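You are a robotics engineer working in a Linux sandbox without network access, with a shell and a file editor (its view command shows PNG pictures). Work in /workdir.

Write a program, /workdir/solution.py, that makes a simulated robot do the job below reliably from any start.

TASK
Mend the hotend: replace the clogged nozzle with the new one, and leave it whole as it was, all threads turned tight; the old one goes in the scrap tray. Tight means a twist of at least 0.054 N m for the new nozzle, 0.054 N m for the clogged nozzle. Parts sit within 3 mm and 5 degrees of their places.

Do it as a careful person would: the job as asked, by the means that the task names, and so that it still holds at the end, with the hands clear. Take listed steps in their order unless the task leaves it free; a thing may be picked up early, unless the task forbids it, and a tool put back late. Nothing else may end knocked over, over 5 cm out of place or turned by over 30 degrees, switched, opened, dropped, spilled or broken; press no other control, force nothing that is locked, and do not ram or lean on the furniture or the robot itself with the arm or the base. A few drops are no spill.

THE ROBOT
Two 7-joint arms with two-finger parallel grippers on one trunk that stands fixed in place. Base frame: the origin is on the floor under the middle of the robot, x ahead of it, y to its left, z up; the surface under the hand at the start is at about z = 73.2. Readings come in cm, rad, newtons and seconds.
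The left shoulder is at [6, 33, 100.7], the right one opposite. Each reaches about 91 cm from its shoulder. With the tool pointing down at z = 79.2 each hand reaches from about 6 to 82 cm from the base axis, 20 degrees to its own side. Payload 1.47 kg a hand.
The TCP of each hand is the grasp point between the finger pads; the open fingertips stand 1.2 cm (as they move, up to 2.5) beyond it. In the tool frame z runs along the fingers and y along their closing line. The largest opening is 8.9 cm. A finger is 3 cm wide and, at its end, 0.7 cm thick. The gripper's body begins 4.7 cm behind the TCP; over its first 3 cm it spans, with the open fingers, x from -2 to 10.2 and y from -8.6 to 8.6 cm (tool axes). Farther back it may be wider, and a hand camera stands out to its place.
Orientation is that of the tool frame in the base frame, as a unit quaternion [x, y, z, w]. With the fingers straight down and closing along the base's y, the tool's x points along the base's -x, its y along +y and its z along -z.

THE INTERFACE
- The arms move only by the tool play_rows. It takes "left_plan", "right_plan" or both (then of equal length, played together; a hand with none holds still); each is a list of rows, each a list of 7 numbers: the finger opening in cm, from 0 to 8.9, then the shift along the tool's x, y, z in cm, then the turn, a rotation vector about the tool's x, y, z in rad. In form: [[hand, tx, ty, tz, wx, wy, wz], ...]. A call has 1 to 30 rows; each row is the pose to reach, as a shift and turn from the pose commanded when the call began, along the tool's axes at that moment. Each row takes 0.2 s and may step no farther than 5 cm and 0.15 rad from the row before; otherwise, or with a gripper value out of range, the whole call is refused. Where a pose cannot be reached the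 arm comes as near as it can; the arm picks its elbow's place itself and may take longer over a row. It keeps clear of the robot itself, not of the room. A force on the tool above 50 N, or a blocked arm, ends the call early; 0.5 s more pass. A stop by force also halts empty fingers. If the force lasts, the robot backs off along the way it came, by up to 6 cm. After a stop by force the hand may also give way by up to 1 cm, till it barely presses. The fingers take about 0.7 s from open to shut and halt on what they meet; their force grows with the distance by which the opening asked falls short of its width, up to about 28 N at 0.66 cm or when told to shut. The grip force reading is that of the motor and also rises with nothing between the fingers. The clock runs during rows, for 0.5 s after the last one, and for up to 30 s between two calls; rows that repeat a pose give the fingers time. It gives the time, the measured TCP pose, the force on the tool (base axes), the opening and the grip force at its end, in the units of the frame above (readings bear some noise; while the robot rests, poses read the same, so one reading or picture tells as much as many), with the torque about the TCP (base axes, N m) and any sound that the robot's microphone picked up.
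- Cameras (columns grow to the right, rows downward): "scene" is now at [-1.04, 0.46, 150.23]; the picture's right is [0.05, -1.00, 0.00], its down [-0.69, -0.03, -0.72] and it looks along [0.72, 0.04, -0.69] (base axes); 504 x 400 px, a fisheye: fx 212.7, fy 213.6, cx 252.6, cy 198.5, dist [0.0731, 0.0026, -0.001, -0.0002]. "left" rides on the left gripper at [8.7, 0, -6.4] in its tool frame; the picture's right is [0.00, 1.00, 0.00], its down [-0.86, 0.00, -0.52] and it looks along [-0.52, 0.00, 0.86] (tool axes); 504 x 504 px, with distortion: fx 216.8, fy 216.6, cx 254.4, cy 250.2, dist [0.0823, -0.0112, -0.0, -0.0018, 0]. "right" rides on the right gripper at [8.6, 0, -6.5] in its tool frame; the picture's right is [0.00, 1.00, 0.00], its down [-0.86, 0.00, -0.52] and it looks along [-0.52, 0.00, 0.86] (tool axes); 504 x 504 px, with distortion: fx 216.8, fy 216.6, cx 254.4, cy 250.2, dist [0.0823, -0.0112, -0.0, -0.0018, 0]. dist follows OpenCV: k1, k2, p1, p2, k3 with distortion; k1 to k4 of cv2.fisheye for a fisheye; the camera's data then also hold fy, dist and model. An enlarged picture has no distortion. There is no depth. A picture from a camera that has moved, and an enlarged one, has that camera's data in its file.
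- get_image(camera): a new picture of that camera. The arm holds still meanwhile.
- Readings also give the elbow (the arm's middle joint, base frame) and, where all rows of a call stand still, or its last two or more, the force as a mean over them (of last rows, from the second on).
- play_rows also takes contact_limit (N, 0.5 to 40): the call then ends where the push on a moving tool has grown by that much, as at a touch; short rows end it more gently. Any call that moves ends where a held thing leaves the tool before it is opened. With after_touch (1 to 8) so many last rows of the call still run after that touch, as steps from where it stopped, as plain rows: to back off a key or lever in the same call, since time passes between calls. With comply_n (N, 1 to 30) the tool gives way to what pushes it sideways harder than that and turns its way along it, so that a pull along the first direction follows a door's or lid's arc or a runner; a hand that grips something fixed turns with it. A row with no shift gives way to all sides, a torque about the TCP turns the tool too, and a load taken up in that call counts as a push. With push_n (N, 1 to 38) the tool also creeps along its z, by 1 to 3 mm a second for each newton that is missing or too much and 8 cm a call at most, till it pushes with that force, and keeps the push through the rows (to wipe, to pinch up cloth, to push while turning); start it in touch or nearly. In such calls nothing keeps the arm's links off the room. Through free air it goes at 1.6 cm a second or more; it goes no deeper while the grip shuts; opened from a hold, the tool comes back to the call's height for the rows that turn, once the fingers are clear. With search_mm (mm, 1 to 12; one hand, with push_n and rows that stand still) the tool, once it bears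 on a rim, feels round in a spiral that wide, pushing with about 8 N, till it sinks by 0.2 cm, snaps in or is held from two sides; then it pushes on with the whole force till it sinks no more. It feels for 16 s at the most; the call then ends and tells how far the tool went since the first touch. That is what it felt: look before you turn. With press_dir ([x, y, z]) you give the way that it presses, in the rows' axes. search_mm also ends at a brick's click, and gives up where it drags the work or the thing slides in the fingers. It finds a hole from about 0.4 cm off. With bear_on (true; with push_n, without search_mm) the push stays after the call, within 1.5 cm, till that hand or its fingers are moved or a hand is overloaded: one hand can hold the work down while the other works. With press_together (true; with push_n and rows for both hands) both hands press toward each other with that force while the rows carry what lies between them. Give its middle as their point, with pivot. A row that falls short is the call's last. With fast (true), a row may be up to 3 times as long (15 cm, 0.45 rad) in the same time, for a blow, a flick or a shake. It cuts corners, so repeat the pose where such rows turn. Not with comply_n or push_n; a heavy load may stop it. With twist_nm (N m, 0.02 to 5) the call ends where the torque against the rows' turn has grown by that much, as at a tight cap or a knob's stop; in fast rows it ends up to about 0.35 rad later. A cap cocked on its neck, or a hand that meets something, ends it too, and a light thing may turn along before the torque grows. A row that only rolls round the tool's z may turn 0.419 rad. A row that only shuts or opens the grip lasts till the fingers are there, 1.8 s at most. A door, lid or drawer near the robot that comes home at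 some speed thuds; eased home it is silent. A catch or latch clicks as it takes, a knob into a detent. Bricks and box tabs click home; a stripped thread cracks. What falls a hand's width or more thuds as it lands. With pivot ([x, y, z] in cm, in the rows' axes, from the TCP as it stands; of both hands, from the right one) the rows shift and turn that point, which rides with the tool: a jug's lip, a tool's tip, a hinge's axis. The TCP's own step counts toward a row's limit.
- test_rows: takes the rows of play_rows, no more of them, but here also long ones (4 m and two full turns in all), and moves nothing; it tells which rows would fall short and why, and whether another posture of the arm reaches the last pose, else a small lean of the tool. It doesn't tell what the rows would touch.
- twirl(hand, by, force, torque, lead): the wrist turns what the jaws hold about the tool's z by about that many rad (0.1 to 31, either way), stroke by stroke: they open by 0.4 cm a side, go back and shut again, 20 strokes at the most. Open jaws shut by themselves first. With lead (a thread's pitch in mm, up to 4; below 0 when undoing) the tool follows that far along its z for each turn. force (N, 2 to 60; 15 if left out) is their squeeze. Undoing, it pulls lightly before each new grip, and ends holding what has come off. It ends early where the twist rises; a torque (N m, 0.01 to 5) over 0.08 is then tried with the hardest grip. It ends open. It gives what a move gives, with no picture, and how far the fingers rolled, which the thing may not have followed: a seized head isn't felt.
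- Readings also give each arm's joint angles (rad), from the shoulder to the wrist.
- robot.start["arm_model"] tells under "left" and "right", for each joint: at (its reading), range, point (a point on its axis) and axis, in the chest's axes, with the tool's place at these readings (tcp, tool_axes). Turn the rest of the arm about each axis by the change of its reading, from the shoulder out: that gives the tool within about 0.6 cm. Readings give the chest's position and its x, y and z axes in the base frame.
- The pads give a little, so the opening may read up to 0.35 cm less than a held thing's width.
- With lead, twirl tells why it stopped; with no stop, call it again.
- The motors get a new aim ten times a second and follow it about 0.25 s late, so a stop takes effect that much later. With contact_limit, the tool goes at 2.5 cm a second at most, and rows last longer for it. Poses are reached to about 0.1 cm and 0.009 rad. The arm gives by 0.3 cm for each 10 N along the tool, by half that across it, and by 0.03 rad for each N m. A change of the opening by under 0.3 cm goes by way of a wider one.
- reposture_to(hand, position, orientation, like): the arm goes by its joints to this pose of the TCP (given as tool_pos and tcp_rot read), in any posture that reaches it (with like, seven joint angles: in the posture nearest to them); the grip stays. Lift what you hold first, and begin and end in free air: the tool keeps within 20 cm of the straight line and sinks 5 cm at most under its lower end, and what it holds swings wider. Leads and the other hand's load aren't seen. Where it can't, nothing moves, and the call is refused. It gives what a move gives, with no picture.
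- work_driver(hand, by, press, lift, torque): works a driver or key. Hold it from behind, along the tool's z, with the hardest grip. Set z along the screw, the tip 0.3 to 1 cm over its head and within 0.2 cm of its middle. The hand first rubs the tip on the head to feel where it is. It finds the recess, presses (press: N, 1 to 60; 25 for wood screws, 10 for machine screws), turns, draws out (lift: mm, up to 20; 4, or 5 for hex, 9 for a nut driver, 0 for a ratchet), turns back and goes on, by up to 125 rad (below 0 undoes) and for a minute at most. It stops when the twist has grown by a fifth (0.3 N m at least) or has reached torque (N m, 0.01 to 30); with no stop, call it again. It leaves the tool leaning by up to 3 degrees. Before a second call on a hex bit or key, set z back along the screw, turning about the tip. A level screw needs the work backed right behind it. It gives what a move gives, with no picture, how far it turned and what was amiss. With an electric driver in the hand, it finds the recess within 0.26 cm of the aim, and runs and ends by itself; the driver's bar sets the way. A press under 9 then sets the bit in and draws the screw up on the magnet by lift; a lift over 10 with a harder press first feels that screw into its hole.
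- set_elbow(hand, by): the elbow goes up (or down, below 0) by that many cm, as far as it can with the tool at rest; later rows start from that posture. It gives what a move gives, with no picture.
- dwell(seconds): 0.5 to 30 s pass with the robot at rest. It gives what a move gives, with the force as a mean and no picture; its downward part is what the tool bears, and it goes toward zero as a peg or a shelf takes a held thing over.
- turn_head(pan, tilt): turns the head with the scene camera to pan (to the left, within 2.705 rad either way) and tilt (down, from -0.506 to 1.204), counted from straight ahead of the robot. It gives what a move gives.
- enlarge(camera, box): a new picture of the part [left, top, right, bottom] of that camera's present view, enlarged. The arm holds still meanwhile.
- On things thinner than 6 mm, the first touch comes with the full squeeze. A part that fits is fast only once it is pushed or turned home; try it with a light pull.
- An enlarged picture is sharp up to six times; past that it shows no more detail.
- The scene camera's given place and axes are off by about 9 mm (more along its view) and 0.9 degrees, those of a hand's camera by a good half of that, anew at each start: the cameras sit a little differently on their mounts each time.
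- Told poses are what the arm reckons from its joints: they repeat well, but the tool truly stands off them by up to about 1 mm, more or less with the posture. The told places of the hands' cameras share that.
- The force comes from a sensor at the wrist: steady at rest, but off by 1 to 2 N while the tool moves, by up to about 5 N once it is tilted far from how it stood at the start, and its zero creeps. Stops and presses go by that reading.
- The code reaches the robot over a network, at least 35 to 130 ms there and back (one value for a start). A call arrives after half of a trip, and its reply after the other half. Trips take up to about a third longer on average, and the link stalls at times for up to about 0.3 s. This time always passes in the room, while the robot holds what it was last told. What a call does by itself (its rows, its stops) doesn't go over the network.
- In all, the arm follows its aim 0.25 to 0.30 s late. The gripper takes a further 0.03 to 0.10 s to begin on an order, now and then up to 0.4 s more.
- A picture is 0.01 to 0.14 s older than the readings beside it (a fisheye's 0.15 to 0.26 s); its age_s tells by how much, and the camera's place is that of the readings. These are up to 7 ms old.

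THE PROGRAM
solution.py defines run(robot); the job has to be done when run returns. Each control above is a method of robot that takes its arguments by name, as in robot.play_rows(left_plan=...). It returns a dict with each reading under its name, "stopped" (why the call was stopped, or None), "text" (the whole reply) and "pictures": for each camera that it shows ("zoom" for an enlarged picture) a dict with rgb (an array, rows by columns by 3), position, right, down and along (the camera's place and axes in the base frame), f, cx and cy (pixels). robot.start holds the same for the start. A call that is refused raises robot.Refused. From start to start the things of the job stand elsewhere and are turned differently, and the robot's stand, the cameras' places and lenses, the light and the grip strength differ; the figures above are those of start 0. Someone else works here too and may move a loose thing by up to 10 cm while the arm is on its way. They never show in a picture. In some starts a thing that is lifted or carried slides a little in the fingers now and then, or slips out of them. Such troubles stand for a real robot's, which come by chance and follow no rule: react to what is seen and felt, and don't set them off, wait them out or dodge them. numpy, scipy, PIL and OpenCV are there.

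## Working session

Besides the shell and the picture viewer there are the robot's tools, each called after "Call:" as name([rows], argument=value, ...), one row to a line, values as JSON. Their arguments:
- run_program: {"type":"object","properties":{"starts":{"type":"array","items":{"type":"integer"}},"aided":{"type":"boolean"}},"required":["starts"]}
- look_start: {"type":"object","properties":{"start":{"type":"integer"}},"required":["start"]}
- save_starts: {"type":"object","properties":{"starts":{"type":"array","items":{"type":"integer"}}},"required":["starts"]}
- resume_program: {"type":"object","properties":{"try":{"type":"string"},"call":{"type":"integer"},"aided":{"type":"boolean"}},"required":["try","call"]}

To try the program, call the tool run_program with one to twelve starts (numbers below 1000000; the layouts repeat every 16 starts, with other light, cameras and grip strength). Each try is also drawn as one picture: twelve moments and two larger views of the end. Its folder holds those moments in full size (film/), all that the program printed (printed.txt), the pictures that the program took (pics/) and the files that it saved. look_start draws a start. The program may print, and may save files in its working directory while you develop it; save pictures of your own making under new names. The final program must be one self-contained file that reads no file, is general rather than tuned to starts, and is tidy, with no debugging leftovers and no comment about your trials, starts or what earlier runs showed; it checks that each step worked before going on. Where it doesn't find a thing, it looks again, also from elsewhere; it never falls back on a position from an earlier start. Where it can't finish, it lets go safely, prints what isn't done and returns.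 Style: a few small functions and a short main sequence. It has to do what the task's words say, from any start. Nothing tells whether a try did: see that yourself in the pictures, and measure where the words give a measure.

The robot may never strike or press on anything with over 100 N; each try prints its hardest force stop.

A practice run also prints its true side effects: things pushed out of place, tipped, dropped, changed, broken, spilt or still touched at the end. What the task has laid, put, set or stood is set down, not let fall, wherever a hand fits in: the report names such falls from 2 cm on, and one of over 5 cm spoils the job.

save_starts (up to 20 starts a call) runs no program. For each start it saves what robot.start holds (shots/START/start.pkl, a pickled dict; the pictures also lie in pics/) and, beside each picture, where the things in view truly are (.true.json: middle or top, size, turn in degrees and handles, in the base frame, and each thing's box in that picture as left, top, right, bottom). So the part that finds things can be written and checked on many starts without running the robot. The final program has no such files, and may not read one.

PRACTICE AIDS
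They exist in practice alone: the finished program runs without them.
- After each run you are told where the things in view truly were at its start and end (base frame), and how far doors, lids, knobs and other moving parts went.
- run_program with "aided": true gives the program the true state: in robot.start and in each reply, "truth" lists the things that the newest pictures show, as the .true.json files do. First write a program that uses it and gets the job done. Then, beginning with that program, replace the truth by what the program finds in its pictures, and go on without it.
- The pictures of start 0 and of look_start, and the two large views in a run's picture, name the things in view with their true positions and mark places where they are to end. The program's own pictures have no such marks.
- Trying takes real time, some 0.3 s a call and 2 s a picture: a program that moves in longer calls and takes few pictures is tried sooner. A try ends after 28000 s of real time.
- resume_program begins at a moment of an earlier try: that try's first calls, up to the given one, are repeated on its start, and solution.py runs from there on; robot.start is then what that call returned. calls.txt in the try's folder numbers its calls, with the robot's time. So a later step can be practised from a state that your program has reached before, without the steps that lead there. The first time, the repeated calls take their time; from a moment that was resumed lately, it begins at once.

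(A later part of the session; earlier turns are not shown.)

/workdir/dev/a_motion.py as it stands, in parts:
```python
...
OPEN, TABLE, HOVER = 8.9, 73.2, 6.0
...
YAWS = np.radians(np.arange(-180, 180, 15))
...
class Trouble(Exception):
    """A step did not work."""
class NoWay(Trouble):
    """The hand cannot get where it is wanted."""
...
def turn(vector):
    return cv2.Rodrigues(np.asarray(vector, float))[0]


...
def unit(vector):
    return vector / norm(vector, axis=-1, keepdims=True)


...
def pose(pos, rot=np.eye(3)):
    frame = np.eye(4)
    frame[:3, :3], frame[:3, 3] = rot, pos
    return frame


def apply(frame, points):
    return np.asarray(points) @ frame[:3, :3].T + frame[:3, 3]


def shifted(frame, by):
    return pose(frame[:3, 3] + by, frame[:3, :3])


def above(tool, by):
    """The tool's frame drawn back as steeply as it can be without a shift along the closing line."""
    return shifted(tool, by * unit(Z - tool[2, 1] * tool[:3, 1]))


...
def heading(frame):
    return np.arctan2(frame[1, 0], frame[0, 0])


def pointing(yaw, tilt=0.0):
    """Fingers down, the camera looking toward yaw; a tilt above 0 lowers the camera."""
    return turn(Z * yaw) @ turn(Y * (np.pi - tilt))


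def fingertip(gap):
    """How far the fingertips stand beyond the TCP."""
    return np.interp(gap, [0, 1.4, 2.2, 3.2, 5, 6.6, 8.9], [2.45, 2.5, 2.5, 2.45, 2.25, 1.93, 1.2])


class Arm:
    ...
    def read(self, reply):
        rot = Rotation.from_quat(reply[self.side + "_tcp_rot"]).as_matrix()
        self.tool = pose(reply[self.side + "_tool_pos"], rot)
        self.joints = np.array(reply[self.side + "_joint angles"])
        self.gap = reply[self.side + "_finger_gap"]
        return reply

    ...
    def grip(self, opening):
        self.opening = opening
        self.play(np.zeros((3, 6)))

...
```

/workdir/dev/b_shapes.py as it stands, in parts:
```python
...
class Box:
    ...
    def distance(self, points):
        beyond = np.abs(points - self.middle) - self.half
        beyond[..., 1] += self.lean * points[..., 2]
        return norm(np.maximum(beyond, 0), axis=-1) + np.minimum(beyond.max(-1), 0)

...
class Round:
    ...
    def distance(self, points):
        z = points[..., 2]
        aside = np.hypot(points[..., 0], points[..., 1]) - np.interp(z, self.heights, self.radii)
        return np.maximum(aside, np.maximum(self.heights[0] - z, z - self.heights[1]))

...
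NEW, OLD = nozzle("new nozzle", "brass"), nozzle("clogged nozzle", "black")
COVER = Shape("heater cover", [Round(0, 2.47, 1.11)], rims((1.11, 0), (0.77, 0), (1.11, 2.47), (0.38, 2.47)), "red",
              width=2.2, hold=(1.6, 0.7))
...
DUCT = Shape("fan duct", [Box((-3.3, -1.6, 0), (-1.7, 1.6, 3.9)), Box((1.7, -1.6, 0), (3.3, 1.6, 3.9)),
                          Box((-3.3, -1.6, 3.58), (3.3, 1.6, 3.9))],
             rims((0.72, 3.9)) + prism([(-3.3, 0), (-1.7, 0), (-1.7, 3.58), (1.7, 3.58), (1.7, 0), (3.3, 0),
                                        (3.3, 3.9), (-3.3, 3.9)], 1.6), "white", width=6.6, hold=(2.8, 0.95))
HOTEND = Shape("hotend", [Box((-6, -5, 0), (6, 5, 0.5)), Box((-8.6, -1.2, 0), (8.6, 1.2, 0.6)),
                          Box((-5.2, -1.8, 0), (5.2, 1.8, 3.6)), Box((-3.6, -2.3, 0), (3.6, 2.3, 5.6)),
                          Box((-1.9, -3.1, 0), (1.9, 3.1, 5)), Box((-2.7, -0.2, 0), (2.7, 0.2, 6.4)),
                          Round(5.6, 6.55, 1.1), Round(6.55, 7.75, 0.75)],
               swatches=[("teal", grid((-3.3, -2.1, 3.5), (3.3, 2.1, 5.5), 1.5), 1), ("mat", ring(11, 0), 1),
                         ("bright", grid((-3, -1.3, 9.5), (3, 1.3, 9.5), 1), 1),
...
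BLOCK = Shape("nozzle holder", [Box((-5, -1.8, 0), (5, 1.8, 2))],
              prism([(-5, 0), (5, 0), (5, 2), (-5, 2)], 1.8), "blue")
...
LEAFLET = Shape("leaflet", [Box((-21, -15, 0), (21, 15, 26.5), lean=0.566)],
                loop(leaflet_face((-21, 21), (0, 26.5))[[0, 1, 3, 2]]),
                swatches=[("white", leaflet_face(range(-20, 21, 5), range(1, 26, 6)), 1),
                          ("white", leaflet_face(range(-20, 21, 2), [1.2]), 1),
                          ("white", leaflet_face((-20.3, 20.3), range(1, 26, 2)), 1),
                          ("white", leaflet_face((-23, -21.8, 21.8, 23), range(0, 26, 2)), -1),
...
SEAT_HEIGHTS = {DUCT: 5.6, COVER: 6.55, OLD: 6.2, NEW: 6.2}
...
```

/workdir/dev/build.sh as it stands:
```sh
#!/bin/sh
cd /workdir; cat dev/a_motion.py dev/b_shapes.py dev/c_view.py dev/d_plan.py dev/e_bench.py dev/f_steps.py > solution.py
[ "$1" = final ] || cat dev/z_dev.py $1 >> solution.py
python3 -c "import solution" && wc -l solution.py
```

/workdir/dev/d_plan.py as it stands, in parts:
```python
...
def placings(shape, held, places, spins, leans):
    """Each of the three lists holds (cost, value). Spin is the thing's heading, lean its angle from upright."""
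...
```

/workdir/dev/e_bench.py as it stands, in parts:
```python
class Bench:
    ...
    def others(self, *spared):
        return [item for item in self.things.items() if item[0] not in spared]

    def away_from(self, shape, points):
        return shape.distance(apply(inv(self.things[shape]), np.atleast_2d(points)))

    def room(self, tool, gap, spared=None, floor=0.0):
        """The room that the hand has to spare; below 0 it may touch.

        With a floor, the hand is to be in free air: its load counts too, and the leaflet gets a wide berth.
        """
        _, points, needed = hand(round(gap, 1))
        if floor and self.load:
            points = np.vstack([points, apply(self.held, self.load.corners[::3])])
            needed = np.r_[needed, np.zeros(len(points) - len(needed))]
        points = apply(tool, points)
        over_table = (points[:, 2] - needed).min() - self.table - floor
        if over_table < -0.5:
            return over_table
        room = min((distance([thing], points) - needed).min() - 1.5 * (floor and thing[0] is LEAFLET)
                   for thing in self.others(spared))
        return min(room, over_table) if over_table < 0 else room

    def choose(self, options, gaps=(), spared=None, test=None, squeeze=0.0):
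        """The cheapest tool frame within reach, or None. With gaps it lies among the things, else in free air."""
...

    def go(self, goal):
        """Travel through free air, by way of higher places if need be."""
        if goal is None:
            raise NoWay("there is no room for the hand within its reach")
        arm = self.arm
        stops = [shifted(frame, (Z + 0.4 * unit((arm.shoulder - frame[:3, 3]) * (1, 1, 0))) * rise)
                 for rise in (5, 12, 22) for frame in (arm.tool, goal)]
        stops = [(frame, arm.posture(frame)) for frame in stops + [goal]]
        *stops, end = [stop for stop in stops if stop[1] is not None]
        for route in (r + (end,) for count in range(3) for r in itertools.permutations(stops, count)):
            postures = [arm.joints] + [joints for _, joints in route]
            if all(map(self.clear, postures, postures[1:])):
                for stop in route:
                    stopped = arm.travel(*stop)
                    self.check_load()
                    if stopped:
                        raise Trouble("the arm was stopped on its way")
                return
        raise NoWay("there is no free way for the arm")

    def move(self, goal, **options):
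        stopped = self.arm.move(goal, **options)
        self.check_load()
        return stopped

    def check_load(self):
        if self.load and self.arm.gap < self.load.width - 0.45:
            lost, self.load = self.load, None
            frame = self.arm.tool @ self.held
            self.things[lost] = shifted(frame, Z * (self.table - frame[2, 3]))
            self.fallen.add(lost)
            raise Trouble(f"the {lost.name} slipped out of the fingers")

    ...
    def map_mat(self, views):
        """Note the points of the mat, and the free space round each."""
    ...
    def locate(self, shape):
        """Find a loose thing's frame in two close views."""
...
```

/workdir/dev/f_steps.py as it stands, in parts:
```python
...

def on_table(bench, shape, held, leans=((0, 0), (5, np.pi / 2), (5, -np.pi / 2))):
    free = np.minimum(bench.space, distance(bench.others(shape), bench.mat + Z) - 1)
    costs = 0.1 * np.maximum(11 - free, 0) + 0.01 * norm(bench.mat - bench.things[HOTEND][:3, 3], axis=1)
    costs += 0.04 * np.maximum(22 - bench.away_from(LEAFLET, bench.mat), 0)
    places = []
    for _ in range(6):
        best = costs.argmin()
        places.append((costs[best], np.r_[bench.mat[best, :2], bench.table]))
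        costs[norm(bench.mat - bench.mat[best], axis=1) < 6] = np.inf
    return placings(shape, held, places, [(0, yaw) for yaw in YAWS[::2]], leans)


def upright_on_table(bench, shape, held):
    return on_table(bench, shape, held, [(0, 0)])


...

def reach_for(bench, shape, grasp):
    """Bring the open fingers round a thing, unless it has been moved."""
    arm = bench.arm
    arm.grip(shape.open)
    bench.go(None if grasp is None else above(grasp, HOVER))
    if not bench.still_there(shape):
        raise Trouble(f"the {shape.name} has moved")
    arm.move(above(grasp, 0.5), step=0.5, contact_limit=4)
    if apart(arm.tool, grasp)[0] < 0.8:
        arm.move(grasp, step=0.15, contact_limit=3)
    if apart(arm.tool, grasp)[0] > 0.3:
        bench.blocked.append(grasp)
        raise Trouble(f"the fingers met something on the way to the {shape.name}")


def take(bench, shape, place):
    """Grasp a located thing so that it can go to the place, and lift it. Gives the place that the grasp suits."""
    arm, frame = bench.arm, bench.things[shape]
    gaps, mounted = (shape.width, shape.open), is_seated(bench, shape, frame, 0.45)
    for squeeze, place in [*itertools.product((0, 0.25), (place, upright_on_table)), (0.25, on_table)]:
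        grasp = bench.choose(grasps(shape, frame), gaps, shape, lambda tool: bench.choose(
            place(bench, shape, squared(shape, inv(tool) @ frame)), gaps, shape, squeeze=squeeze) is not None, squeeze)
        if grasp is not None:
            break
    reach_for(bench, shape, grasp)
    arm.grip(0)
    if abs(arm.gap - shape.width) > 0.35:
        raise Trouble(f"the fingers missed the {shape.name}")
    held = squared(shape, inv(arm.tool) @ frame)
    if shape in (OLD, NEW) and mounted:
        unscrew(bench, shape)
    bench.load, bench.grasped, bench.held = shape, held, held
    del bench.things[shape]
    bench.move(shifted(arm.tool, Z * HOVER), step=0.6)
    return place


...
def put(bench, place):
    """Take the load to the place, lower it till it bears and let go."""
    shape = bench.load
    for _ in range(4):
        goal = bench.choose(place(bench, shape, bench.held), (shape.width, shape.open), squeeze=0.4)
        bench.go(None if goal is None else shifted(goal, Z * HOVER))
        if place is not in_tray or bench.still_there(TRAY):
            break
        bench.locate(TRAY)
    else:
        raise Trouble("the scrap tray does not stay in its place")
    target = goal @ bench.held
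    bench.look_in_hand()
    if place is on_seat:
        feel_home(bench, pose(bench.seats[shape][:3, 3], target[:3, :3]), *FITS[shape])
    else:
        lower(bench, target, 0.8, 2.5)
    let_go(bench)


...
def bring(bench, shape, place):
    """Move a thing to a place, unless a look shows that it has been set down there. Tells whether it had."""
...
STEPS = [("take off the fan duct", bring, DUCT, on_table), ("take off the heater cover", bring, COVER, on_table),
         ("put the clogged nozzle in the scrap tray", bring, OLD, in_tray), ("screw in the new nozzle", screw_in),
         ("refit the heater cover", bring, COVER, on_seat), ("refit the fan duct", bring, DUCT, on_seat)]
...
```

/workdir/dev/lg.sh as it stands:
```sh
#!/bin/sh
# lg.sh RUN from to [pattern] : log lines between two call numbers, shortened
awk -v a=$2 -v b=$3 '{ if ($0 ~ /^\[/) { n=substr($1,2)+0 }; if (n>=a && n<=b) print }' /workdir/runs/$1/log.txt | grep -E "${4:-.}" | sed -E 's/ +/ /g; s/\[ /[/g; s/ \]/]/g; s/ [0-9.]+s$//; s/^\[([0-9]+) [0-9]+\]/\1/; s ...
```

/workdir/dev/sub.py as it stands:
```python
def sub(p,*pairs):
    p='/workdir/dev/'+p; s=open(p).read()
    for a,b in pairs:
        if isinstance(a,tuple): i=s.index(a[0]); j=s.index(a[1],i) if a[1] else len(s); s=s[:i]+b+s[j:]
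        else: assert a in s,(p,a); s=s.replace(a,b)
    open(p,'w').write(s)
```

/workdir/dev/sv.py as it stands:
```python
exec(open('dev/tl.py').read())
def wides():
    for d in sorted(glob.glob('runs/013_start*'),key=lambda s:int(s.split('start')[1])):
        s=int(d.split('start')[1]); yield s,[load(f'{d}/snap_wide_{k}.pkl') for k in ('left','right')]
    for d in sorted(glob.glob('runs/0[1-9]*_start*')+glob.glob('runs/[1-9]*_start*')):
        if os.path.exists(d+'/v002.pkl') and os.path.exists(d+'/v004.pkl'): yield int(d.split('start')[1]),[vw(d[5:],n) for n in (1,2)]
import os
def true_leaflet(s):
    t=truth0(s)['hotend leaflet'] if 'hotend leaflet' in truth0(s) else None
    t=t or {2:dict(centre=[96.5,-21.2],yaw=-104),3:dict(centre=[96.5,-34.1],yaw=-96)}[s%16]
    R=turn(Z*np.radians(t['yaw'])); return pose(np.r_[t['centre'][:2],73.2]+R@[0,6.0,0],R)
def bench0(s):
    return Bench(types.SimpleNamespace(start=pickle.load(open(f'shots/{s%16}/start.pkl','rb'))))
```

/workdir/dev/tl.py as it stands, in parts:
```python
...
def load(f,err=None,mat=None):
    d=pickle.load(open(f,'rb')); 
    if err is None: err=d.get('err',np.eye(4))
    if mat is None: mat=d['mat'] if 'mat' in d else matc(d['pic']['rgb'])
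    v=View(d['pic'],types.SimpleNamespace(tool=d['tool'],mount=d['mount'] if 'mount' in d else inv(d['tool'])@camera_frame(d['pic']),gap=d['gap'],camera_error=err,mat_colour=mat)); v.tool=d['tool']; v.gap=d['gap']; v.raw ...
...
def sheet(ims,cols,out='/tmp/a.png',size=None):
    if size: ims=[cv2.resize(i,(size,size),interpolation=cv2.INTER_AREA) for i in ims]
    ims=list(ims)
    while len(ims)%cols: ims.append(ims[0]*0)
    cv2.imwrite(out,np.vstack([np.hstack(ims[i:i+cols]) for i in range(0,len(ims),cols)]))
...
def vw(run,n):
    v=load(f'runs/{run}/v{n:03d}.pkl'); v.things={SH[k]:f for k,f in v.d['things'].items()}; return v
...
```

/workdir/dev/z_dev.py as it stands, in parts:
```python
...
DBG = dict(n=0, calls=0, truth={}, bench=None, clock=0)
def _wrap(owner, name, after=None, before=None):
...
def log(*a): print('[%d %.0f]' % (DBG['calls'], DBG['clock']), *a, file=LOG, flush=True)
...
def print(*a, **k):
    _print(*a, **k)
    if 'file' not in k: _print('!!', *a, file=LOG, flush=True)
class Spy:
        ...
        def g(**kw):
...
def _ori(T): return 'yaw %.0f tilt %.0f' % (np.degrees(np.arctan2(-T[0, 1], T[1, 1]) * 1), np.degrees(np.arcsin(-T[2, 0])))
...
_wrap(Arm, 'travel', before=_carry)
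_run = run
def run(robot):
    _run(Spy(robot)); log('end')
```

View /tmp/a.png

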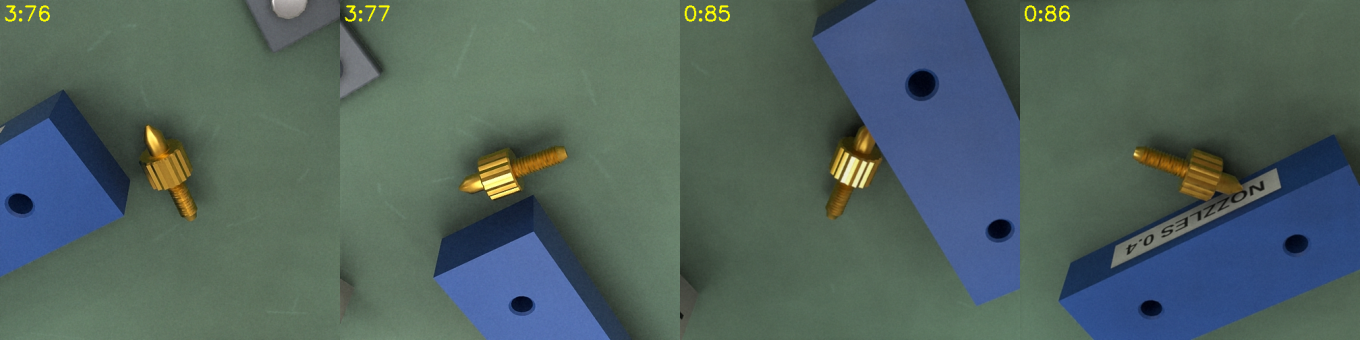

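```bash
cd /workdir && python3 - <<'E'
exec(open('dev/sub.py').read())
sub('a_motion.py',('YAWS = ','DICE = np.random.default_rng(0)\nYAWS = '))
sub('e_bench.py',
('''    def go(self, goal):
        """Travel through free air, by way of higher places if need be."""
        if goal is None:
            raise NoWay("there is no room for the hand within its reach")
        arm = self.arm
''','''    def go(self, goal, hover=0.0):
        """Travel through free air to the goal, or so far above it, by way of higher places if need be."""
        if goal is None:
            raise NoWay("there is no room for the hand within its reach")
        arm, goal = self.arm, above(goal, hover)
'''),
('''    def room(self, tool''','''    def free_space(self, shape):
        """How much room a thing would have round each point of the mat."""
        return np.minimum(self.space, distance(self.others(shape), self.mat + Z) - 1)

    def room(self, tool'''))
sub('f_steps.py',
(('def on_table(','def upright_on_table'),'''def on_table(bench, shape, held, leans=((0, 0), (5, np.pi / 2), (5, -np.pi / 2))):
    """A thing that has to be laid down gets its top roughly toward the arm, a little differently each time."""
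    hotend, places = bench.things[HOTEND][:3, 3], []
    costs = 0.1 * np.maximum(11 - bench.free_space(shape), 0) + 0.01 * norm(bench.mat - hotend, axis=1)
    costs += 0.04 * np.maximum(22 - bench.away_from(LEAFLET, bench.mat), 0)
    for _ in range(6):
        best = costs.argmin()
        places.append((costs[best], np.r_[bench.mat[best, :2], bench.table]))
        costs[norm(bench.mat - bench.mat[best], axis=1) < 6] = np.inf
    toward = turn(Z * DICE.uniform(-1.2, 1.2)) @ unit((bench.arm.shoulder - hotend) * (1, 1, 0))
    return [(cost - toward @ tool[:3, :3] @ held[:3, 2], tool)
            for cost, tool in placings(shape, held, places, [(0, yaw) for yaw in YAWS[::2]], leans)]


'''),
('bench.go(None if grasp is None else above(grasp, HOVER))','bench.go(grasp, HOVER)'),
('bench.go(None if goal is None else shifted(goal, Z * HOVER))','bench.go(goal, HOVER)'),
('''def take(bench, shape, place):''','''def sweep(bench, shape):
    """With the back of a shut finger, push a thing that cannot be grasped where it lies into the open."""
    def passes(tool):
        steps = np.arange(1, stroke + 1)[:, None] * tool[:3, 1]
        return (distance(bench.others(shape), corners + 0.3 * Z + steps[:, None]).min() > -0.2
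                and all(bench.room(shifted(tool, by), 0, shape) > 0 for by in steps))

    middle, corners = (apply(bench.things[shape], points) for points in (shape.middle, shape.corners))
    free = np.minimum(bench.free_space(shape), 6)
    for stroke in 6, 3:
        options = []
        for rot, aside in itertools.product(map(pointing, YAWS), (0, -0.6, 0.6, -1.2, 1.2)):
            _, across, down = ((corners - middle) @ rot).T
            start = middle + rot @ (aside, across.min() - 1.3, down.max() - fingertip(0) - 0.35)
            gain = free[norm(bench.mat - middle - stroke * rot[:, 1], axis=1).argmin()]
            options.append((0.3 * (abs(aside) - gain), pose(start, rot)))
        start = bench.choose(options, [0], test=passes)
        if start is not None:
            break
    bench.arm.grip(0)
    bench.go(start, HOVER)
    bench.blocked.append(start)
    if not bench.move(start, step=0.5, contact_limit=4):
        bench.move(shifted(start, stroke * start[:3, 1]), step=0.4, contact_limit=5)
    bench.things[shape] = shifted(bench.things[shape], (bench.arm.tool - start)[:3, 3] * (1, 1, 0))
    bench.move(above(bench.arm.tool, HOVER), step=1)


def take(bench, shape, place):'''),
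('''            break
    reach_for(bench, shape, grasp)
''','''            break
    if grasp is None and apply(frame, shape.middle)[2] < bench.table + 4:
        sweep(bench, shape)
        raise Trouble(f"the fingers had no room round the {shape.name}")
    reach_for(bench, shape, grasp)
'''))
sub('z_dev.py',('_run = run\n','''_wrap(globals(), 'sweep', lambda r, b, s: log('sweep', s.name, b.blocked[-1][:3, 3], 'way', b.blocked[-1][:2, 1], 'to', b.arm.tool[:3, 3], '%.1fs' % DBG['dt']))
_run = run
'''))
E
cat > /tmp/t.py <<'E'
exec(open('dev/sv.py').read())
class Stop(Exception): pass
for r,n in (('036_start3',77),('036_start0',86),('035_start10',75),('035_start12',65),('035_start14',86),('035_start4',65)):
    s=int(r.split('start')[1]); v=vw(r,n); b=bench0(s)
    if v.d['side']=='right': b.arm,b.idle=b.idle,b.arm
    b.map_mat([vw(r,1),vw(r,2)]); b.things=v.things; b.table=v.d['table']; b.arm.tool=v.tool
    b.seats={sh:shifted(b.things[HOTEND],Z*h) for sh,h in SEAT_HEIGHTS.items()}
    b.things[NEW]=pickle.load(open(f'runs/{r}/f{n:03d}.pkl','rb'))[3]
    b.arm.grip=lambda o:None
    def go(g,h=0):
        print(r,'go',None if g is None else (g[:3,3].round(1),'z',g[:3,2].round(2),'y',g[:3,1].round(2)),'thing',apply(b.things[NEW],NEW.middle).round(1),'%.1fs'%(time.time()-t0)); raise Stop
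    b.go=go
    for f in (lambda:take(b,NEW,on_seat),lambda:sweep(b,NEW)):
        t0=time.time()
        try: f()
        except Stop: pass
E
python3 /tmp/t.py
```

```text
036_start3 go (array([ 73.1, -36.5,  76. ]), 'z', array([-0., -0., -1.]), 'y', array([ 0.87, -0.5 ,  0.  ])) thing [ 75.4 -38.5  73.9] 2.7s
036_start3 go (array([ 73.1, -36.5,  76. ]), 'z', array([-0., -0., -1.]), 'y', array([ 0.87, -0.5 ,  0.  ])) thing [ 75.4 -38.5  73.9] 0.1s
036_start0 go (array([38.2,  0.3, 76.1]), 'z', array([ 0., -0., -1.]), 'y', array([1., 0., 0.])) thing [40.7 -0.3 74. ] 2.5s
036_start0 go (array([38.2,  0.3, 76.1]), 'z', array([ 0., -0., -1.]), 'y', array([1., 0., 0.])) thing [40.7 -0.3 74. ] 0.2s
035_start10 go None thing [47.6  6.6 73.9] 3.9s
035_start10 go None thing [47.6  6.6 73.9] 1.2s
035_start12 go (array([66.4,  6.1, 76.2]), 'z', array([ 0.,  0., -1.]), 'y', array([-0.87,  0.49,  0.  ])) thing [66.4  6.  74. ] 2.0s
035_start12 go None thing [66.4  6.  74. ] 1.5s
035_start14 go (array([44.6,  6. , 76.2]), 'z', array([ 0.7 , -0.13, -0.71]), 'y', array([-0.18, -0.98,  0.  ])) thing [45.7  5.8 73.9] 0.4s
035_start14 go (array([46.9,  3.8, 76. ]), 'z', array([ 0.,  0., -1.]), 'y', array([0., 1., 0.])) thing [45.7  5.8 73.9] 0.1s
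035_start4 go (array([47.6,  1.2, 76.1]), 'z', array([ 0.,  0., -1.]), 'y', array([-0.45,  0.9 ,  0.  ])) thing [47.  1. 74.] 3.4s
035_start4 go (array([47. ,  3.2, 76.1]), 'z', array([-0., -0., -1.]), 'y', array([ 0., -1.,  0.])) thing [47.  1. 74.] 0.1s
```

```bash
cd /workdir && cat > dev/x_near.py <<'E'
_rng = np.random.default_rng(int(time.time() * 1000) % 2**31); _done = set()
def toss(bench, shape, k):
    b = bench
    if k in _done:
        if k + 100 in _done:
            ok = bring(b, shape, on_table)
            if ok: log('XXXX recovered', shape.name)
            return ok
        b.locate(shape); put(b, take(b, shape, on_table)); _done.add(k + 100); return False
    b.locate(shape); take(b, shape, on_table)
    ob = BLOCK if _rng.random() < .6 else HOTEND
    d = b.away_from(ob, b.mat + Z * 1.5); r = shape.size / 4
    P = b.mat[(d > r) & (d < r + 1.0) & (b.away_from(LEAFLET, b.mat) > 12)]; p = P[_rng.integers(len(P))]
    opts = placings(shape, b.held, [(h, np.r_[p[:2], b.table + h]) for h in (2.5, 4, 6)], [(_rng.random(), y) for y in YAWS[::2]], [(_rng.random() * .5, l) for l in np.radians([0, 30, -30, -60, 60, 90, -90])])
    goal = b.choose(opts, (shape.width, shape.open)); b.go(goal, HOVER); b.move(goal, step=1); _done.add(k)
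    log('XXXX drop', shape.name, ob.name, b.arm.tool[:3, 3], _ori(b.arm.tool))
    b.arm.grip(b.load.open); b.arm.move(shifted(b.arm.tool, Z * 4)); b.arm.grip(0)
    b.check_load()
toss.__name__ = 'toss'
STEPS[3:3] = [('toss', toss, s, i) for i, s in enumerate((NEW, COVER, NEW, DUCT))]
E
dev/build.sh dev/x_near.py
```

```text
1259 solution.py
```

Call:
run_program(starts=[0,3,12,1,8,13], aided=true)

```text
start 0: the program ran to its end; ended at 1037 s after 479 calls; force stops 0; side effects: none; picture: runs/037_start0/film.png
truly, at the start (base frame, cm): new nozzle middle [47.7, -7.2, 73.9], turned 66.0 degrees; heater cover middle [59.0, -2.5, 81.0], turned -180.0 degrees; fan duct middle [59.0, -2.5, 80.8], turned -180.0 degrees; clogged nozzle middle [59.0, -2.5, 81.2], turned -180.0 degrees; scrap top [74.3, -1.4, 73.6], turned -148.0 degrees; hotend leaflet middle [65.7, -33.2, 86.5], turned -178.0 degrees
truly, at the end (base frame, cm): new nozzle middle [59.0, -2.5, 81.2], turned 118.0 degrees; heater cover middle [59.0, -2.5, 81.0], turned -171.0 degrees; fan duct middle [59.0, -2.5, 80.8], turned 180.0 degrees; clogged nozzle middle [72.7, -0.3, 74.3], turned -151.0 degrees; scrap top [74.3, -1.4, 73.6], turned -148.0 degrees; scrap tray middle [74.3, -1.4, 74.6], turned -148.0 degrees; hotend leaflet middle [65.7, -33.2, 86.5], turned -178.0 degrees; terminal plug middle [98.2, -3.3, 75.0], turned -180.0 degrees
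Setback: the new nozzle slipped out of the fingers.
Setback: the heater cover slipped out of the fingers.
Setback: the new nozzle slipped out of the fingers.
Setback: the fan duct slipped out of the fingers.
The hotend is mended.

start 3: the program ran to its end; ended at 1074 s after 546 calls; force stops 0; side effects: none; picture: runs/037_start3/film.png
truly, at the start (base frame, cm): new nozzle middle [79.9, -35.2, 74.9], turned 117.0 degrees; heater cover middle [72.5, -26.0, 81.0], turned -90.0 degrees; fan duct middle [72.5, -26.0, 80.8], turned -90.0 degrees; scrap top [66.3, -3.8, 73.6], turned -81.0 degrees; flat fuse middle [68.3, 16.0, 75.0], turned 0.0 degrees; scrap tray middle [66.3, -3.8, 74.6], turned -81.0 degrees; flat fuse middle [68.3, 22.0, 75.0], turned 0.0 degrees; terminal plug middle [73.3, 13.2, 75.0], turned -90.0 degrees; terminal plug middle [73.3, 19.0, 74.9], turned -90.0 degrees; terminal plug middle [73.3, 24.8, 74.9], turned -90.0 degrees
truly, at the end (base frame, cm): new nozzle middle [72.5, -26.0, 81.2], turned 75.0 degrees; heater cover middle [72.5, -26.0, 81.0], turned -89.0 degrees; fan duct middle [72.5, -26.0, 80.8], turned -90.0 degrees; clogged nozzle middle [67.4, -4.5, 75.3], turned -31.0 degrees; scrap top [66.3, -3.8, 73.6], turned -81.0 degrees; hotend leaflet middle [96.5, -34.1, 86.5], turned -96.0 degrees; scrap tray middle [66.3, -3.8, 74.6], turned -81.0 degrees; terminal plug middle [73.3, 13.2, 75.0], turned -90.0 degrees
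Setback: the new nozzle slipped out of the fingers.
Setback: the heater cover slipped out of the fingers.
Setback: the new nozzle slipped out of the fingers.
Setback: the fan duct slipped out of the fingers.
The hotend is mended.

start 12: the program ran to its end; ended at 1073 s after 485 calls; force stops 0; side effects: none; picture: runs/037_start12/film.png
truly, at the start (base frame, cm): new nozzle middle [70.6, 10.4, 74.9], turned 133.0 degrees; heater cover middle [59.0, 2.5, 81.0], turned -180.0 degrees; fan duct middle [59.0, 2.5, 80.8], turned -180.0 degrees; clogged nozzle middle [59.0, 2.5, 81.2], turned -180.0 degrees; scrap top [71.3, -11.4, 73.6], turned -174.0 degrees; hotend leaflet middle [67.6, -28.5, 86.5], turned -180.0 degrees
truly, at the end (base frame, cm): new nozzle middle [59.0, 2.5, 81.2], turned 154.0 degrees; heater cover middle [59.0, 2.5, 81.0], turned 157.0 degrees; fan duct middle [59.0, 2.5, 80.8], turned 180.0 degrees; clogged nozzle middle [67.8, -10.2, 74.3], turned -92.0 degrees; scrap top [71.3, -11.4, 73.6], turned -174.0 degrees; scrap tray middle [71.3, -11.4, 74.6], turned -174.0 degrees; hotend leaflet middle [67.6, -28.5, 86.5], turned -180.0 degrees
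Setback: the new nozzle slipped out of the fingers.
Setback: the heater cover slipped out of the fingers.
Setback: the new nozzle slipped out of the fingers.
Setback: the fingers missed the fan duct.
Setback: the fan duct slipped out of the fingers.
The hotend is mended.

start 1: the program ran to its end; ended at 996 s after 455 calls; force stops 0; side effects: none; picture: runs/037_start1/film.png
truly, at the start (base frame, cm): new nozzle middle [47.6, -9.0, 74.9], turned -52.0 degrees; heater cover middle [59.0, 2.5, 81.0], turned -180.0 degrees; fan duct middle [59.0, 2.5, 80.8], turned -180.0 degrees; clogged nozzle middle [59.0, 2.5, 81.2], turned 180.0 degrees; scrap top [72.0, 11.0, 73.6], turned 163.0 degrees; hotend leaflet middle [62.6, -28.7, 86.5], turned 171.0 degrees; scrap tray middle [72.0, 11.0, 74.6], turned 163.0 degrees
truly, at the end (base frame, cm): new nozzle middle [59.0, 2.5, 81.2], turned -151.0 degrees; heater cover middle [59.0, 2.5, 81.0], turned 162.0 degrees; fan duct middle [59.0, 2.5, 80.8], turned 180.0 degrees; clogged nozzle middle [73.0, 11.7, 75.3], turned -123.0 degrees; scrap top [72.0, 11.0, 73.6], turned 163.0 degrees; scrap tray middle [72.0, 11.0, 74.6], turned 163.0 degrees; hotend leaflet middle [62.6, -28.7, 86.5], turned 171.0 degrees; terminal plug middle [98.2, 1.7, 75.0], turned 180.0 degrees
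Setback: the new nozzle slipped out of the fingers.
Setback: the heater cover slipped out of the fingers.
Setback: the new nozzle slipped out of the fingers.
Setback: the fan duct slipped out of the fingers.
The hotend is mended.

start 8: the program ran to its end; ended at 1324 s after 512 calls; force stops 0; side effects: none; picture: runs/037_start8/film.png
truly, at the start (base frame, cm): new nozzle middle [49.2, 5.1, 74.9], turned -44.0 degrees; heater cover middle [59.0, -2.5, 81.0], turned -180.0 degrees; fan duct middle [59.0, -2.5, 80.8], turned -180.0 degrees; clogged nozzle middle [59.0, -2.5, 81.2], turned -180.0 degrees; scrap top [79.1, 1.9, 73.6], turned 145.0 degrees; hotend leaflet middle [65.9, -23.4, 86.5], turned 176.0 degrees
truly, at the end (base frame, cm): new nozzle middle [68.0, 11.1, 74.9], turned 137.0 degrees; fan duct middle [38.0, 9.1, 75.1], turned 180.0 degrees; clogged nozzle middle [76.4, 4.1, 74.3], turned 67.0 degrees; scrap top [79.1, 1.8, 73.6], turned 145.0 degrees; hotend leaflet middle [65.9, -23.4, 86.5], turned 176.0 degrees; scrap tray middle [79.1, 1.8, 74.6], turned 145.0 degrees
Setback: the new nozzle slipped out of the fingers.
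Setback: the heater cover slipped out of the fingers.
Setback: there is no free way for the arm.
Setback: there is no free way for the arm.
Setback: the heater cover is not to be found.
Setback: the heater cover is not to be found.
Setback: the heater cover is not to be found.
Stopped: the heater cover is not to be found. Not done: toss; toss; toss; screw in the new nozzle; refit the heater cover; refit the fan duct.

start 13: the program ran to its end; ended at 1016 s after 457 calls; force stops 0; side effects: none; picture: runs/037_start13/film.png
truly, at the start (base frame, cm): new nozzle middle [54.8, -6.9, 74.9], turned 84.0 degrees; heater cover middle [59.0, 2.5, 81.0], turned -180.0 degrees; fan duct middle [59.0, 2.5, 80.8], turned -180.0 degrees; scrap top [81.2, -0.2, 73.6], turned -173.0 degrees; hotend leaflet middle [67.8, -26.4, 86.5], turned 175.0 degrees
truly, at the end (base frame, cm): new nozzle middle [59.0, 2.5, 81.2], turned -75.0 degrees; heater cover middle [59.0, 2.5, 81.0], turned -37.0 degrees; fan duct middle [59.0, 2.5, 80.8], turned -180.0 degrees; clogged nozzle middle [79.2, -0.1, 74.3], turned -157.0 degrees; scrap top [81.2, -0.2, 73.6], turned -173.0 degrees; hotend leaflet middle [67.8, -26.4, 86.5], turned 175.0 degrees; scrap tray middle [81.2, -0.2, 74.6], turned -173.0 degrees
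Setback: the new nozzle slipped out of the fingers.
Setback: the heater cover slipped out of the fingers.
Setback: the new nozzle slipped out of the fingers.
Setback: the fan duct slipped out of the fingers.
The hotend is mended.
```

```bash
cd /workdir; n=$(grep "XXXX drop heater" runs/037_start8/log.txt | sed -E 's/^\[([0-9]+).*/\1/'); dev/lg.sh 037_start8 $n $((n+60)) | cut -c1-170;  python3 - <<'E'
exec(open('dev/sv.py').read())
r='037_start8'
N=len(glob.glob(f'runs/{r}/v*.pkl'))
for n in range(45,N+1):
    v=vw(r,n); t=v.T.get('heater cover')
    if t and n<70: print(n,t.get('centre'),end='; ')
W=[n for n in range(48,N+1) if vw(r,n).d['pic']['f']<230][:6]
sheet([cv2.putText(vw(r,k).raw[:,:,::-1].copy(),str(k),(5,30),0,1,(0,255,255),2) for k in W],3,size=440)
E
```

```text
204 XXXX drop COV nozzle holder [35.84 -6.07 78.53] yaw -0 tilt -60
!! Setback: the COV slipped out of the fingers.
215 fit COV v [46, 47] merit 0.00 at [33.14 -5.97 73.46] axis [0.87 -0.04 0.5] hd -3 shift [0.27 0.03 0.19] err [18.01 2.27 68.37] 90
221 fit COV v [48, 49] merit 0.00 at [58.99 -2.51 79.69]  hd 0 shift [0.01 -0.03 -0.13] err [42.79 5.79 75.22] 90
224 sight COV [50] 0.23 [40.92 20.89 74.5] 120
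230 fit COV v [51, 52] merit 0.10 at [40.31 22.06 74.1] axis [0. 1. 0.] hd 180 shift [-1.68 1.79 -0.4] err [24.12 31.6 68.4] 90
230 fit COV v [51, 52] merit 0.11 at [40.37 22.06 74.45] axis [0. 1. 0.] hd 180 shift [0.06 -0. 0.35] err [24.17 31.6 68.75] 90
233 sight COV [50, 53] 0.00 [24. -57. 72.73] 0
233 sight COV [53] 0.18 [25.81 -8.24 74.5] -60
239 fit COV v [54, 55] merit 0.08 at [22.9 -14.08 74.27] axis [0.01 1. 0.] hd 180 shift [-1.83 -3.98 -0.23] err [6.71 -4.54 68.57] 90
239 fit COV v [54, 55] merit 0.09 at [22.91 -13.86 74.27] axis [0. 1. 0.] hd 180 shift [0. 0.22 -0.] err [6.71 -4.33 68.57] 90
!! Setback: there is no free way for the arm.
246 fit COV v [56, 57] merit 0.00 at [32.94 -6.07 73.3] axis [0.87 -0.01 0.5] hd -1 shift [0.07 -0.01 0.03] err [17.81 2.22 68.21] 90
252 fit COV v [58, 59] merit 0.00 at [59.03 -2.5 79.76]  hd -1 shift [0.04 -0.01 -0.05] err [42.83 5.8 75.3] 90
255 sight COV [60] 0.22 [37.93 20.93 74.5] -150
261 fit COV v [61, 62] merit 0.04 at [36.67 24.85 79.3] axis [-0.03 0.11 -0.99] hd -20 shift [-0.68 2.99 3.58] err [20.43 33.29 72.38] 90
264 sight COV [60, 63] 0.00 [24. -57. 72.73] 0
264 sight COV [63] 0.17 [25.81 -8.74 74.5] -60
45 [59.0, 11.0, 74.4]; 46 [16.2, -8.3, 5.7]; 47 [16.2, -8.3, 5.7]; 48 [16.2, -8.3, 5.7]; 49 [16.2, -8.3, 5.7]; 
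```

View /tmp/a.png

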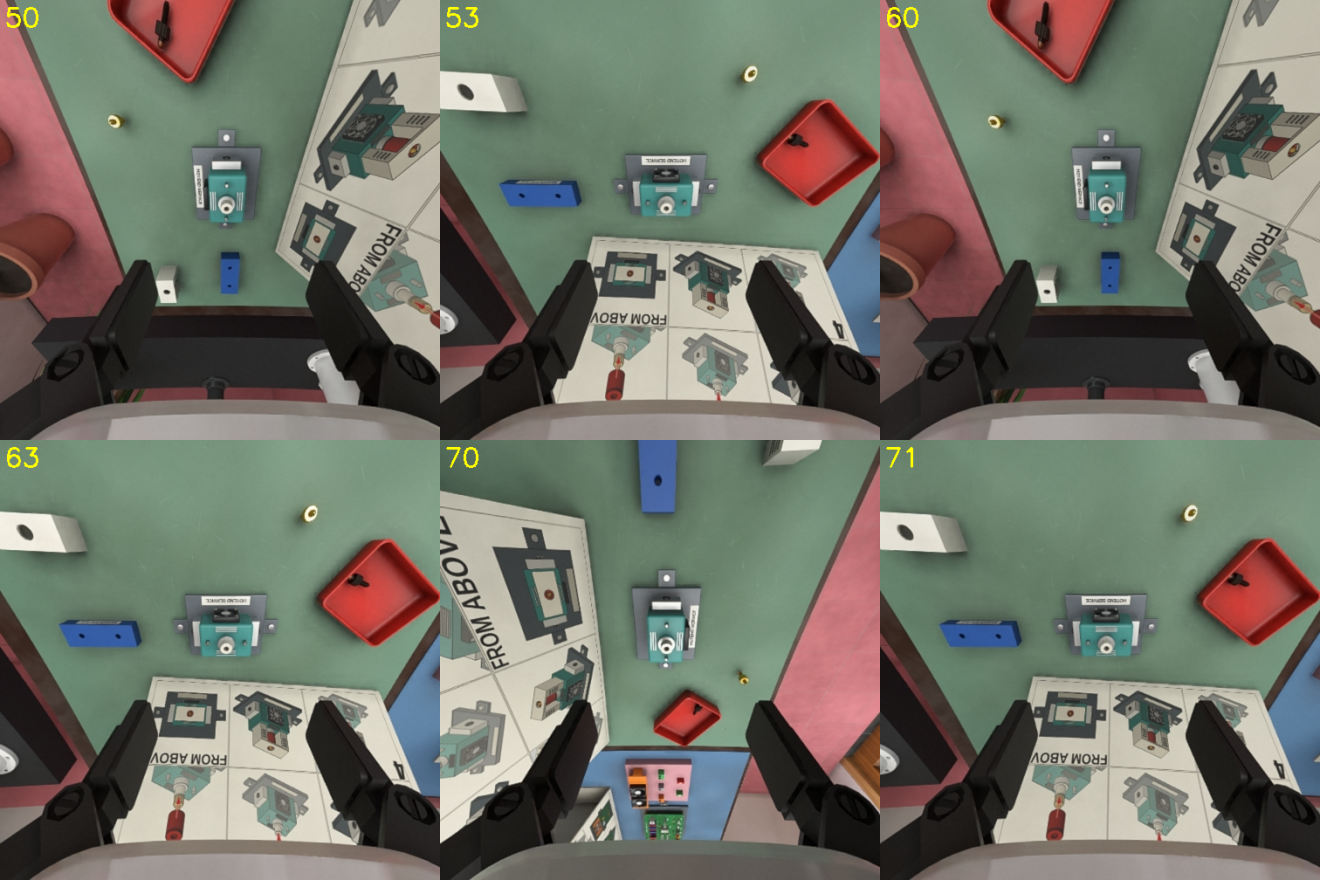

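```bash
cd /workdir && cat > dev/x_jam.py <<'E'
_rng = np.random.default_rng(int(time.time() * 1000) % 2**31); _done = set()
def jam(b, shape):
    if shape in _done: return True
    B = b.things[BLOCK]; side = max((-1, 1), key=lambda s: b.free_space(shape)[norm(b.mat - apply(B, (0, 6 * s, 0)), axis=1).argmin()])
    spins = [(_rng.random(), y) for y in YAWS]; x = _rng.uniform(-3, 3)
    place = lambda b, s, held: placings(s, held, [(0, np.r_[apply(B, (x, 6 * side, 0))[:2], b.table])], spins, [(0, np.pi / 2), (0, -np.pi / 2)])
    b.locate(shape); got = take(b, shape, place); put(b, got)
    if got is not place: return False
    m = apply(b.locate(shape), shape.middle); way = -side * B[:3, 1]
    tools = [pose(np.r_[(m - way * 3.2)[:2], b.table + 2.85], pointing(heading(B) + y)) for y in (0, np.pi)]
    T = b.choose([(0, t) for t in tools], [0]); b.arm.grip(0); b.go(T, HOVER); b.move(T, step=.5, contact_limit=4)
    b.move(shifted(T, way * 5.2), step=.3, contact_limit=1.5); b.move(shifted(b.arm.tool, -way * .5)); b.move(above(b.arm.tool, HOVER))
    b.things[shape] = shifted(b.things[shape], way * 3); _done.add(shape); log('XXXX jammed', shape.name)
    return True
jam.__name__ = 'jam'
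STEPS[3:3] = [('jam', jam, NEW)]
STEPS[5:5] = [('jam', jam, COVER)]
E
dev/build.sh dev/x_jam.py
```

```text
1256 solution.py
```

Call:
run_program(starts=[0,3,5,7], aided=true)

```text
start 0: the program ran to its end; ended at 790 s after 356 calls; force stops 0; side effects: none; picture: runs/038_start0/film.png
truly, at the start (base frame, cm): new nozzle middle [47.7, -7.2, 73.9], turned 66.0 degrees; heater cover middle [59.0, -2.5, 81.0], turned -180.0 degrees; fan duct middle [59.0, -2.5, 80.8], turned -180.0 degrees; clogged nozzle middle [59.0, -2.5, 81.2], turned -180.0 degrees; scrap top [74.3, -1.4, 73.6], turned -148.0 degrees; hotend leaflet middle [65.7, -33.2, 86.5], turned -178.0 degrees
truly, at the end (base frame, cm): new nozzle middle [37.4, -8.1, 73.9], turned 73.0 degrees; heater cover middle [59.0, 11.1, 74.4], turned 180.0 degrees; fan duct middle [41.9, 8.9, 75.1], turned -180.0 degrees; clogged nozzle middle [72.9, -0.5, 74.3], turned -150.0 degrees; scrap top [74.3, -1.4, 73.6], turned -148.0 degrees; hotend leaflet middle [65.7, -33.2, 86.5], turned -178.0 degrees; scrap tray middle [74.3, -1.4, 74.6], turned -148.0 degrees
Setback: the fingers met something on the way to the new nozzle.
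Setback: the fingers met something on the way to the new nozzle.
Setback: the fingers met something on the way to the new nozzle.
Setback: the fingers met something on the way to the new nozzle.
Setback: the fingers met something on the way to the new nozzle.
Setback: the fingers met something on the way to the new nozzle.
Setback: the fingers met something on the way to the new nozzle.
Setback: the fingers met something on the way to the new nozzle.
Setback: the fingers met something on the way to the new nozzle.
Setback: the fingers met something on the way to the new nozzle.
Setback: the fingers met something on the way to the new nozzle.
Setback: the fingers met something on the way to the new nozzle.
Stopped: the fingers met something on the way to the new nozzle. Not done: screw in the new nozzle; jam; refit the heater cover; refit the fan duct.

start 3: the program ran to its end; ended at 1103 s after 532 calls; force stops 0; side effects: none; picture: runs/038_start3/film.png
truly, at the start (base frame, cm): new nozzle middle [79.9, -35.2, 74.9], turned 117.0 degrees; heater cover middle [72.5, -26.0, 81.0], turned -90.0 degrees; fan duct middle [72.5, -26.0, 80.8], turned -90.0 degrees; scrap top [66.3, -3.8, 73.6], turned -81.0 degrees; flat fuse middle [68.3, 16.0, 75.0], turned 0.0 degrees; scrap tray middle [66.3, -3.8, 74.6], turned -81.0 degrees; flat fuse middle [68.3, 22.0, 75.0], turned 0.0 degrees; terminal plug middle [73.3, 13.2, 75.0], turned -90.0 degrees; terminal plug middle [73.3, 19.0, 74.9], turned -90.0 degrees; terminal plug middle [73.3, 24.8, 74.9], turned -90.0 degrees
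truly, at the end (base frame, cm): new nozzle middle [67.5, -47.3, 73.9], turned -17.0 degrees; heater cover middle [58.0, -23.0, 74.4], turned -91.0 degrees; fan duct middle [61.0, -43.0, 75.1], turned -90.0 degrees; clogged nozzle middle [67.3, -4.5, 75.3], turned 0.0 degrees; scrap top [66.3, -3.8, 73.6], turned -81.0 degrees; scrap tray middle [66.3, -3.8, 74.6], turned -81.0 degrees; hotend leaflet middle [96.5, -34.1, 86.5], turned -96.0 degrees
Setback: there is no room for the hand within its reach.
Setback: there is no room for the hand within its reach.
Setback: there is no room for the hand within its reach.
Setback: there is no room for the hand within its reach.
Setback: there is no room for the hand within its reach.
Setback: there is no room for the hand within its reach.
Setback: there is no room for the hand within its reach.
Setback: there is no room for the hand within its reach.
Setback: there is no room for the hand within its reach.
Setback: there is no room for the hand within its reach.
Setback: there is no room for the hand within its reach.
Stopped: there is no room for the hand within its reach. Not done: jam; screw in the new nozzle; jam; refit the heater cover; refit the fan duct.

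start 5: the program ran to its end; ended at 1377 s after 525 calls; force stops 0; side effects: none; picture: runs/038_start5/film.png
truly, at the start (base frame, cm): new nozzle middle [46.5, -8.6, 74.9], turned 13.0 degrees; heater cover middle [59.0, 2.5, 81.0], turned -180.0 degrees; fan duct middle [59.0, 2.5, 80.8], turned -180.0 degrees; clogged nozzle middle [59.0, 2.5, 81.2], turned 180.0 degrees; scrap top [75.3, 0.1, 73.6], turned -162.0 degrees; hotend leaflet middle [57.5, -26.2, 86.5], turned 170.0 degrees; scrap tray middle [75.3, 0.1, 74.6], turned -162.0 degrees
truly, at the end (base frame, cm): new nozzle middle [59.0, 2.5, 81.2], turned -30.0 degrees; heater cover middle [74.0, 14.9, 74.4], turned -179.0 degrees; fan duct middle [41.0, 13.9, 75.1], turned 180.0 degrees; clogged nozzle middle [73.2, 1.1, 74.3], turned -148.0 degrees; scrap top [75.3, 0.1, 73.6], turned -162.0 degrees; scrap tray middle [75.3, 0.1, 74.6], turned -162.0 degrees; hotend leaflet middle [57.5, -26.2, 86.5], turned 170.0 degrees
Stopped: the result is not as it should be. Not done: jam; refit the heater cover; refit the fan duct.

start 7: the program ran to its end; ended at 1396 s after 528 calls; force stops 0; side effects: none; picture: runs/038_start7/film.png
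truly, at the start (base frame, cm): new nozzle middle [53.2, 14.9, 74.9], turned -121.0 degrees; heater cover middle [59.0, 2.5, 81.0], turned -180.0 degrees; fan duct middle [59.0, 2.5, 80.8], turned -180.0 degrees; clogged nozzle middle [59.0, 2.5, 81.2], turned 180.0 degrees; scrap top [72.3, 10.3, 73.6], turned -147.0 degrees; hotend leaflet middle [63.7, -18.7, 86.5], turned -176.0 degrees
truly, at the end (base frame, cm): new nozzle middle [59.0, 2.5, 81.2], turned 130.0 degrees; heater cover middle [58.0, 16.0, 74.4], turned 166.0 degrees; fan duct middle [41.0, 14.1, 75.1], turned -180.0 degrees; clogged nozzle middle [72.2, 9.1, 75.3], turned -71.0 degrees; scrap top [72.3, 10.3, 73.6], turned -147.0 degrees; hotend leaflet middle [63.7, -18.7, 86.5], turned -176.0 degrees; scrap tray middle [72.3, 10.3, 74.6], turned -147.0 degrees; terminal plug middle [98.2, 1.7, 75.0], turned 180.0 degrees
Stopped: the result is not as it should be. Not done: jam; refit the heater cover; refit the fan duct.
```

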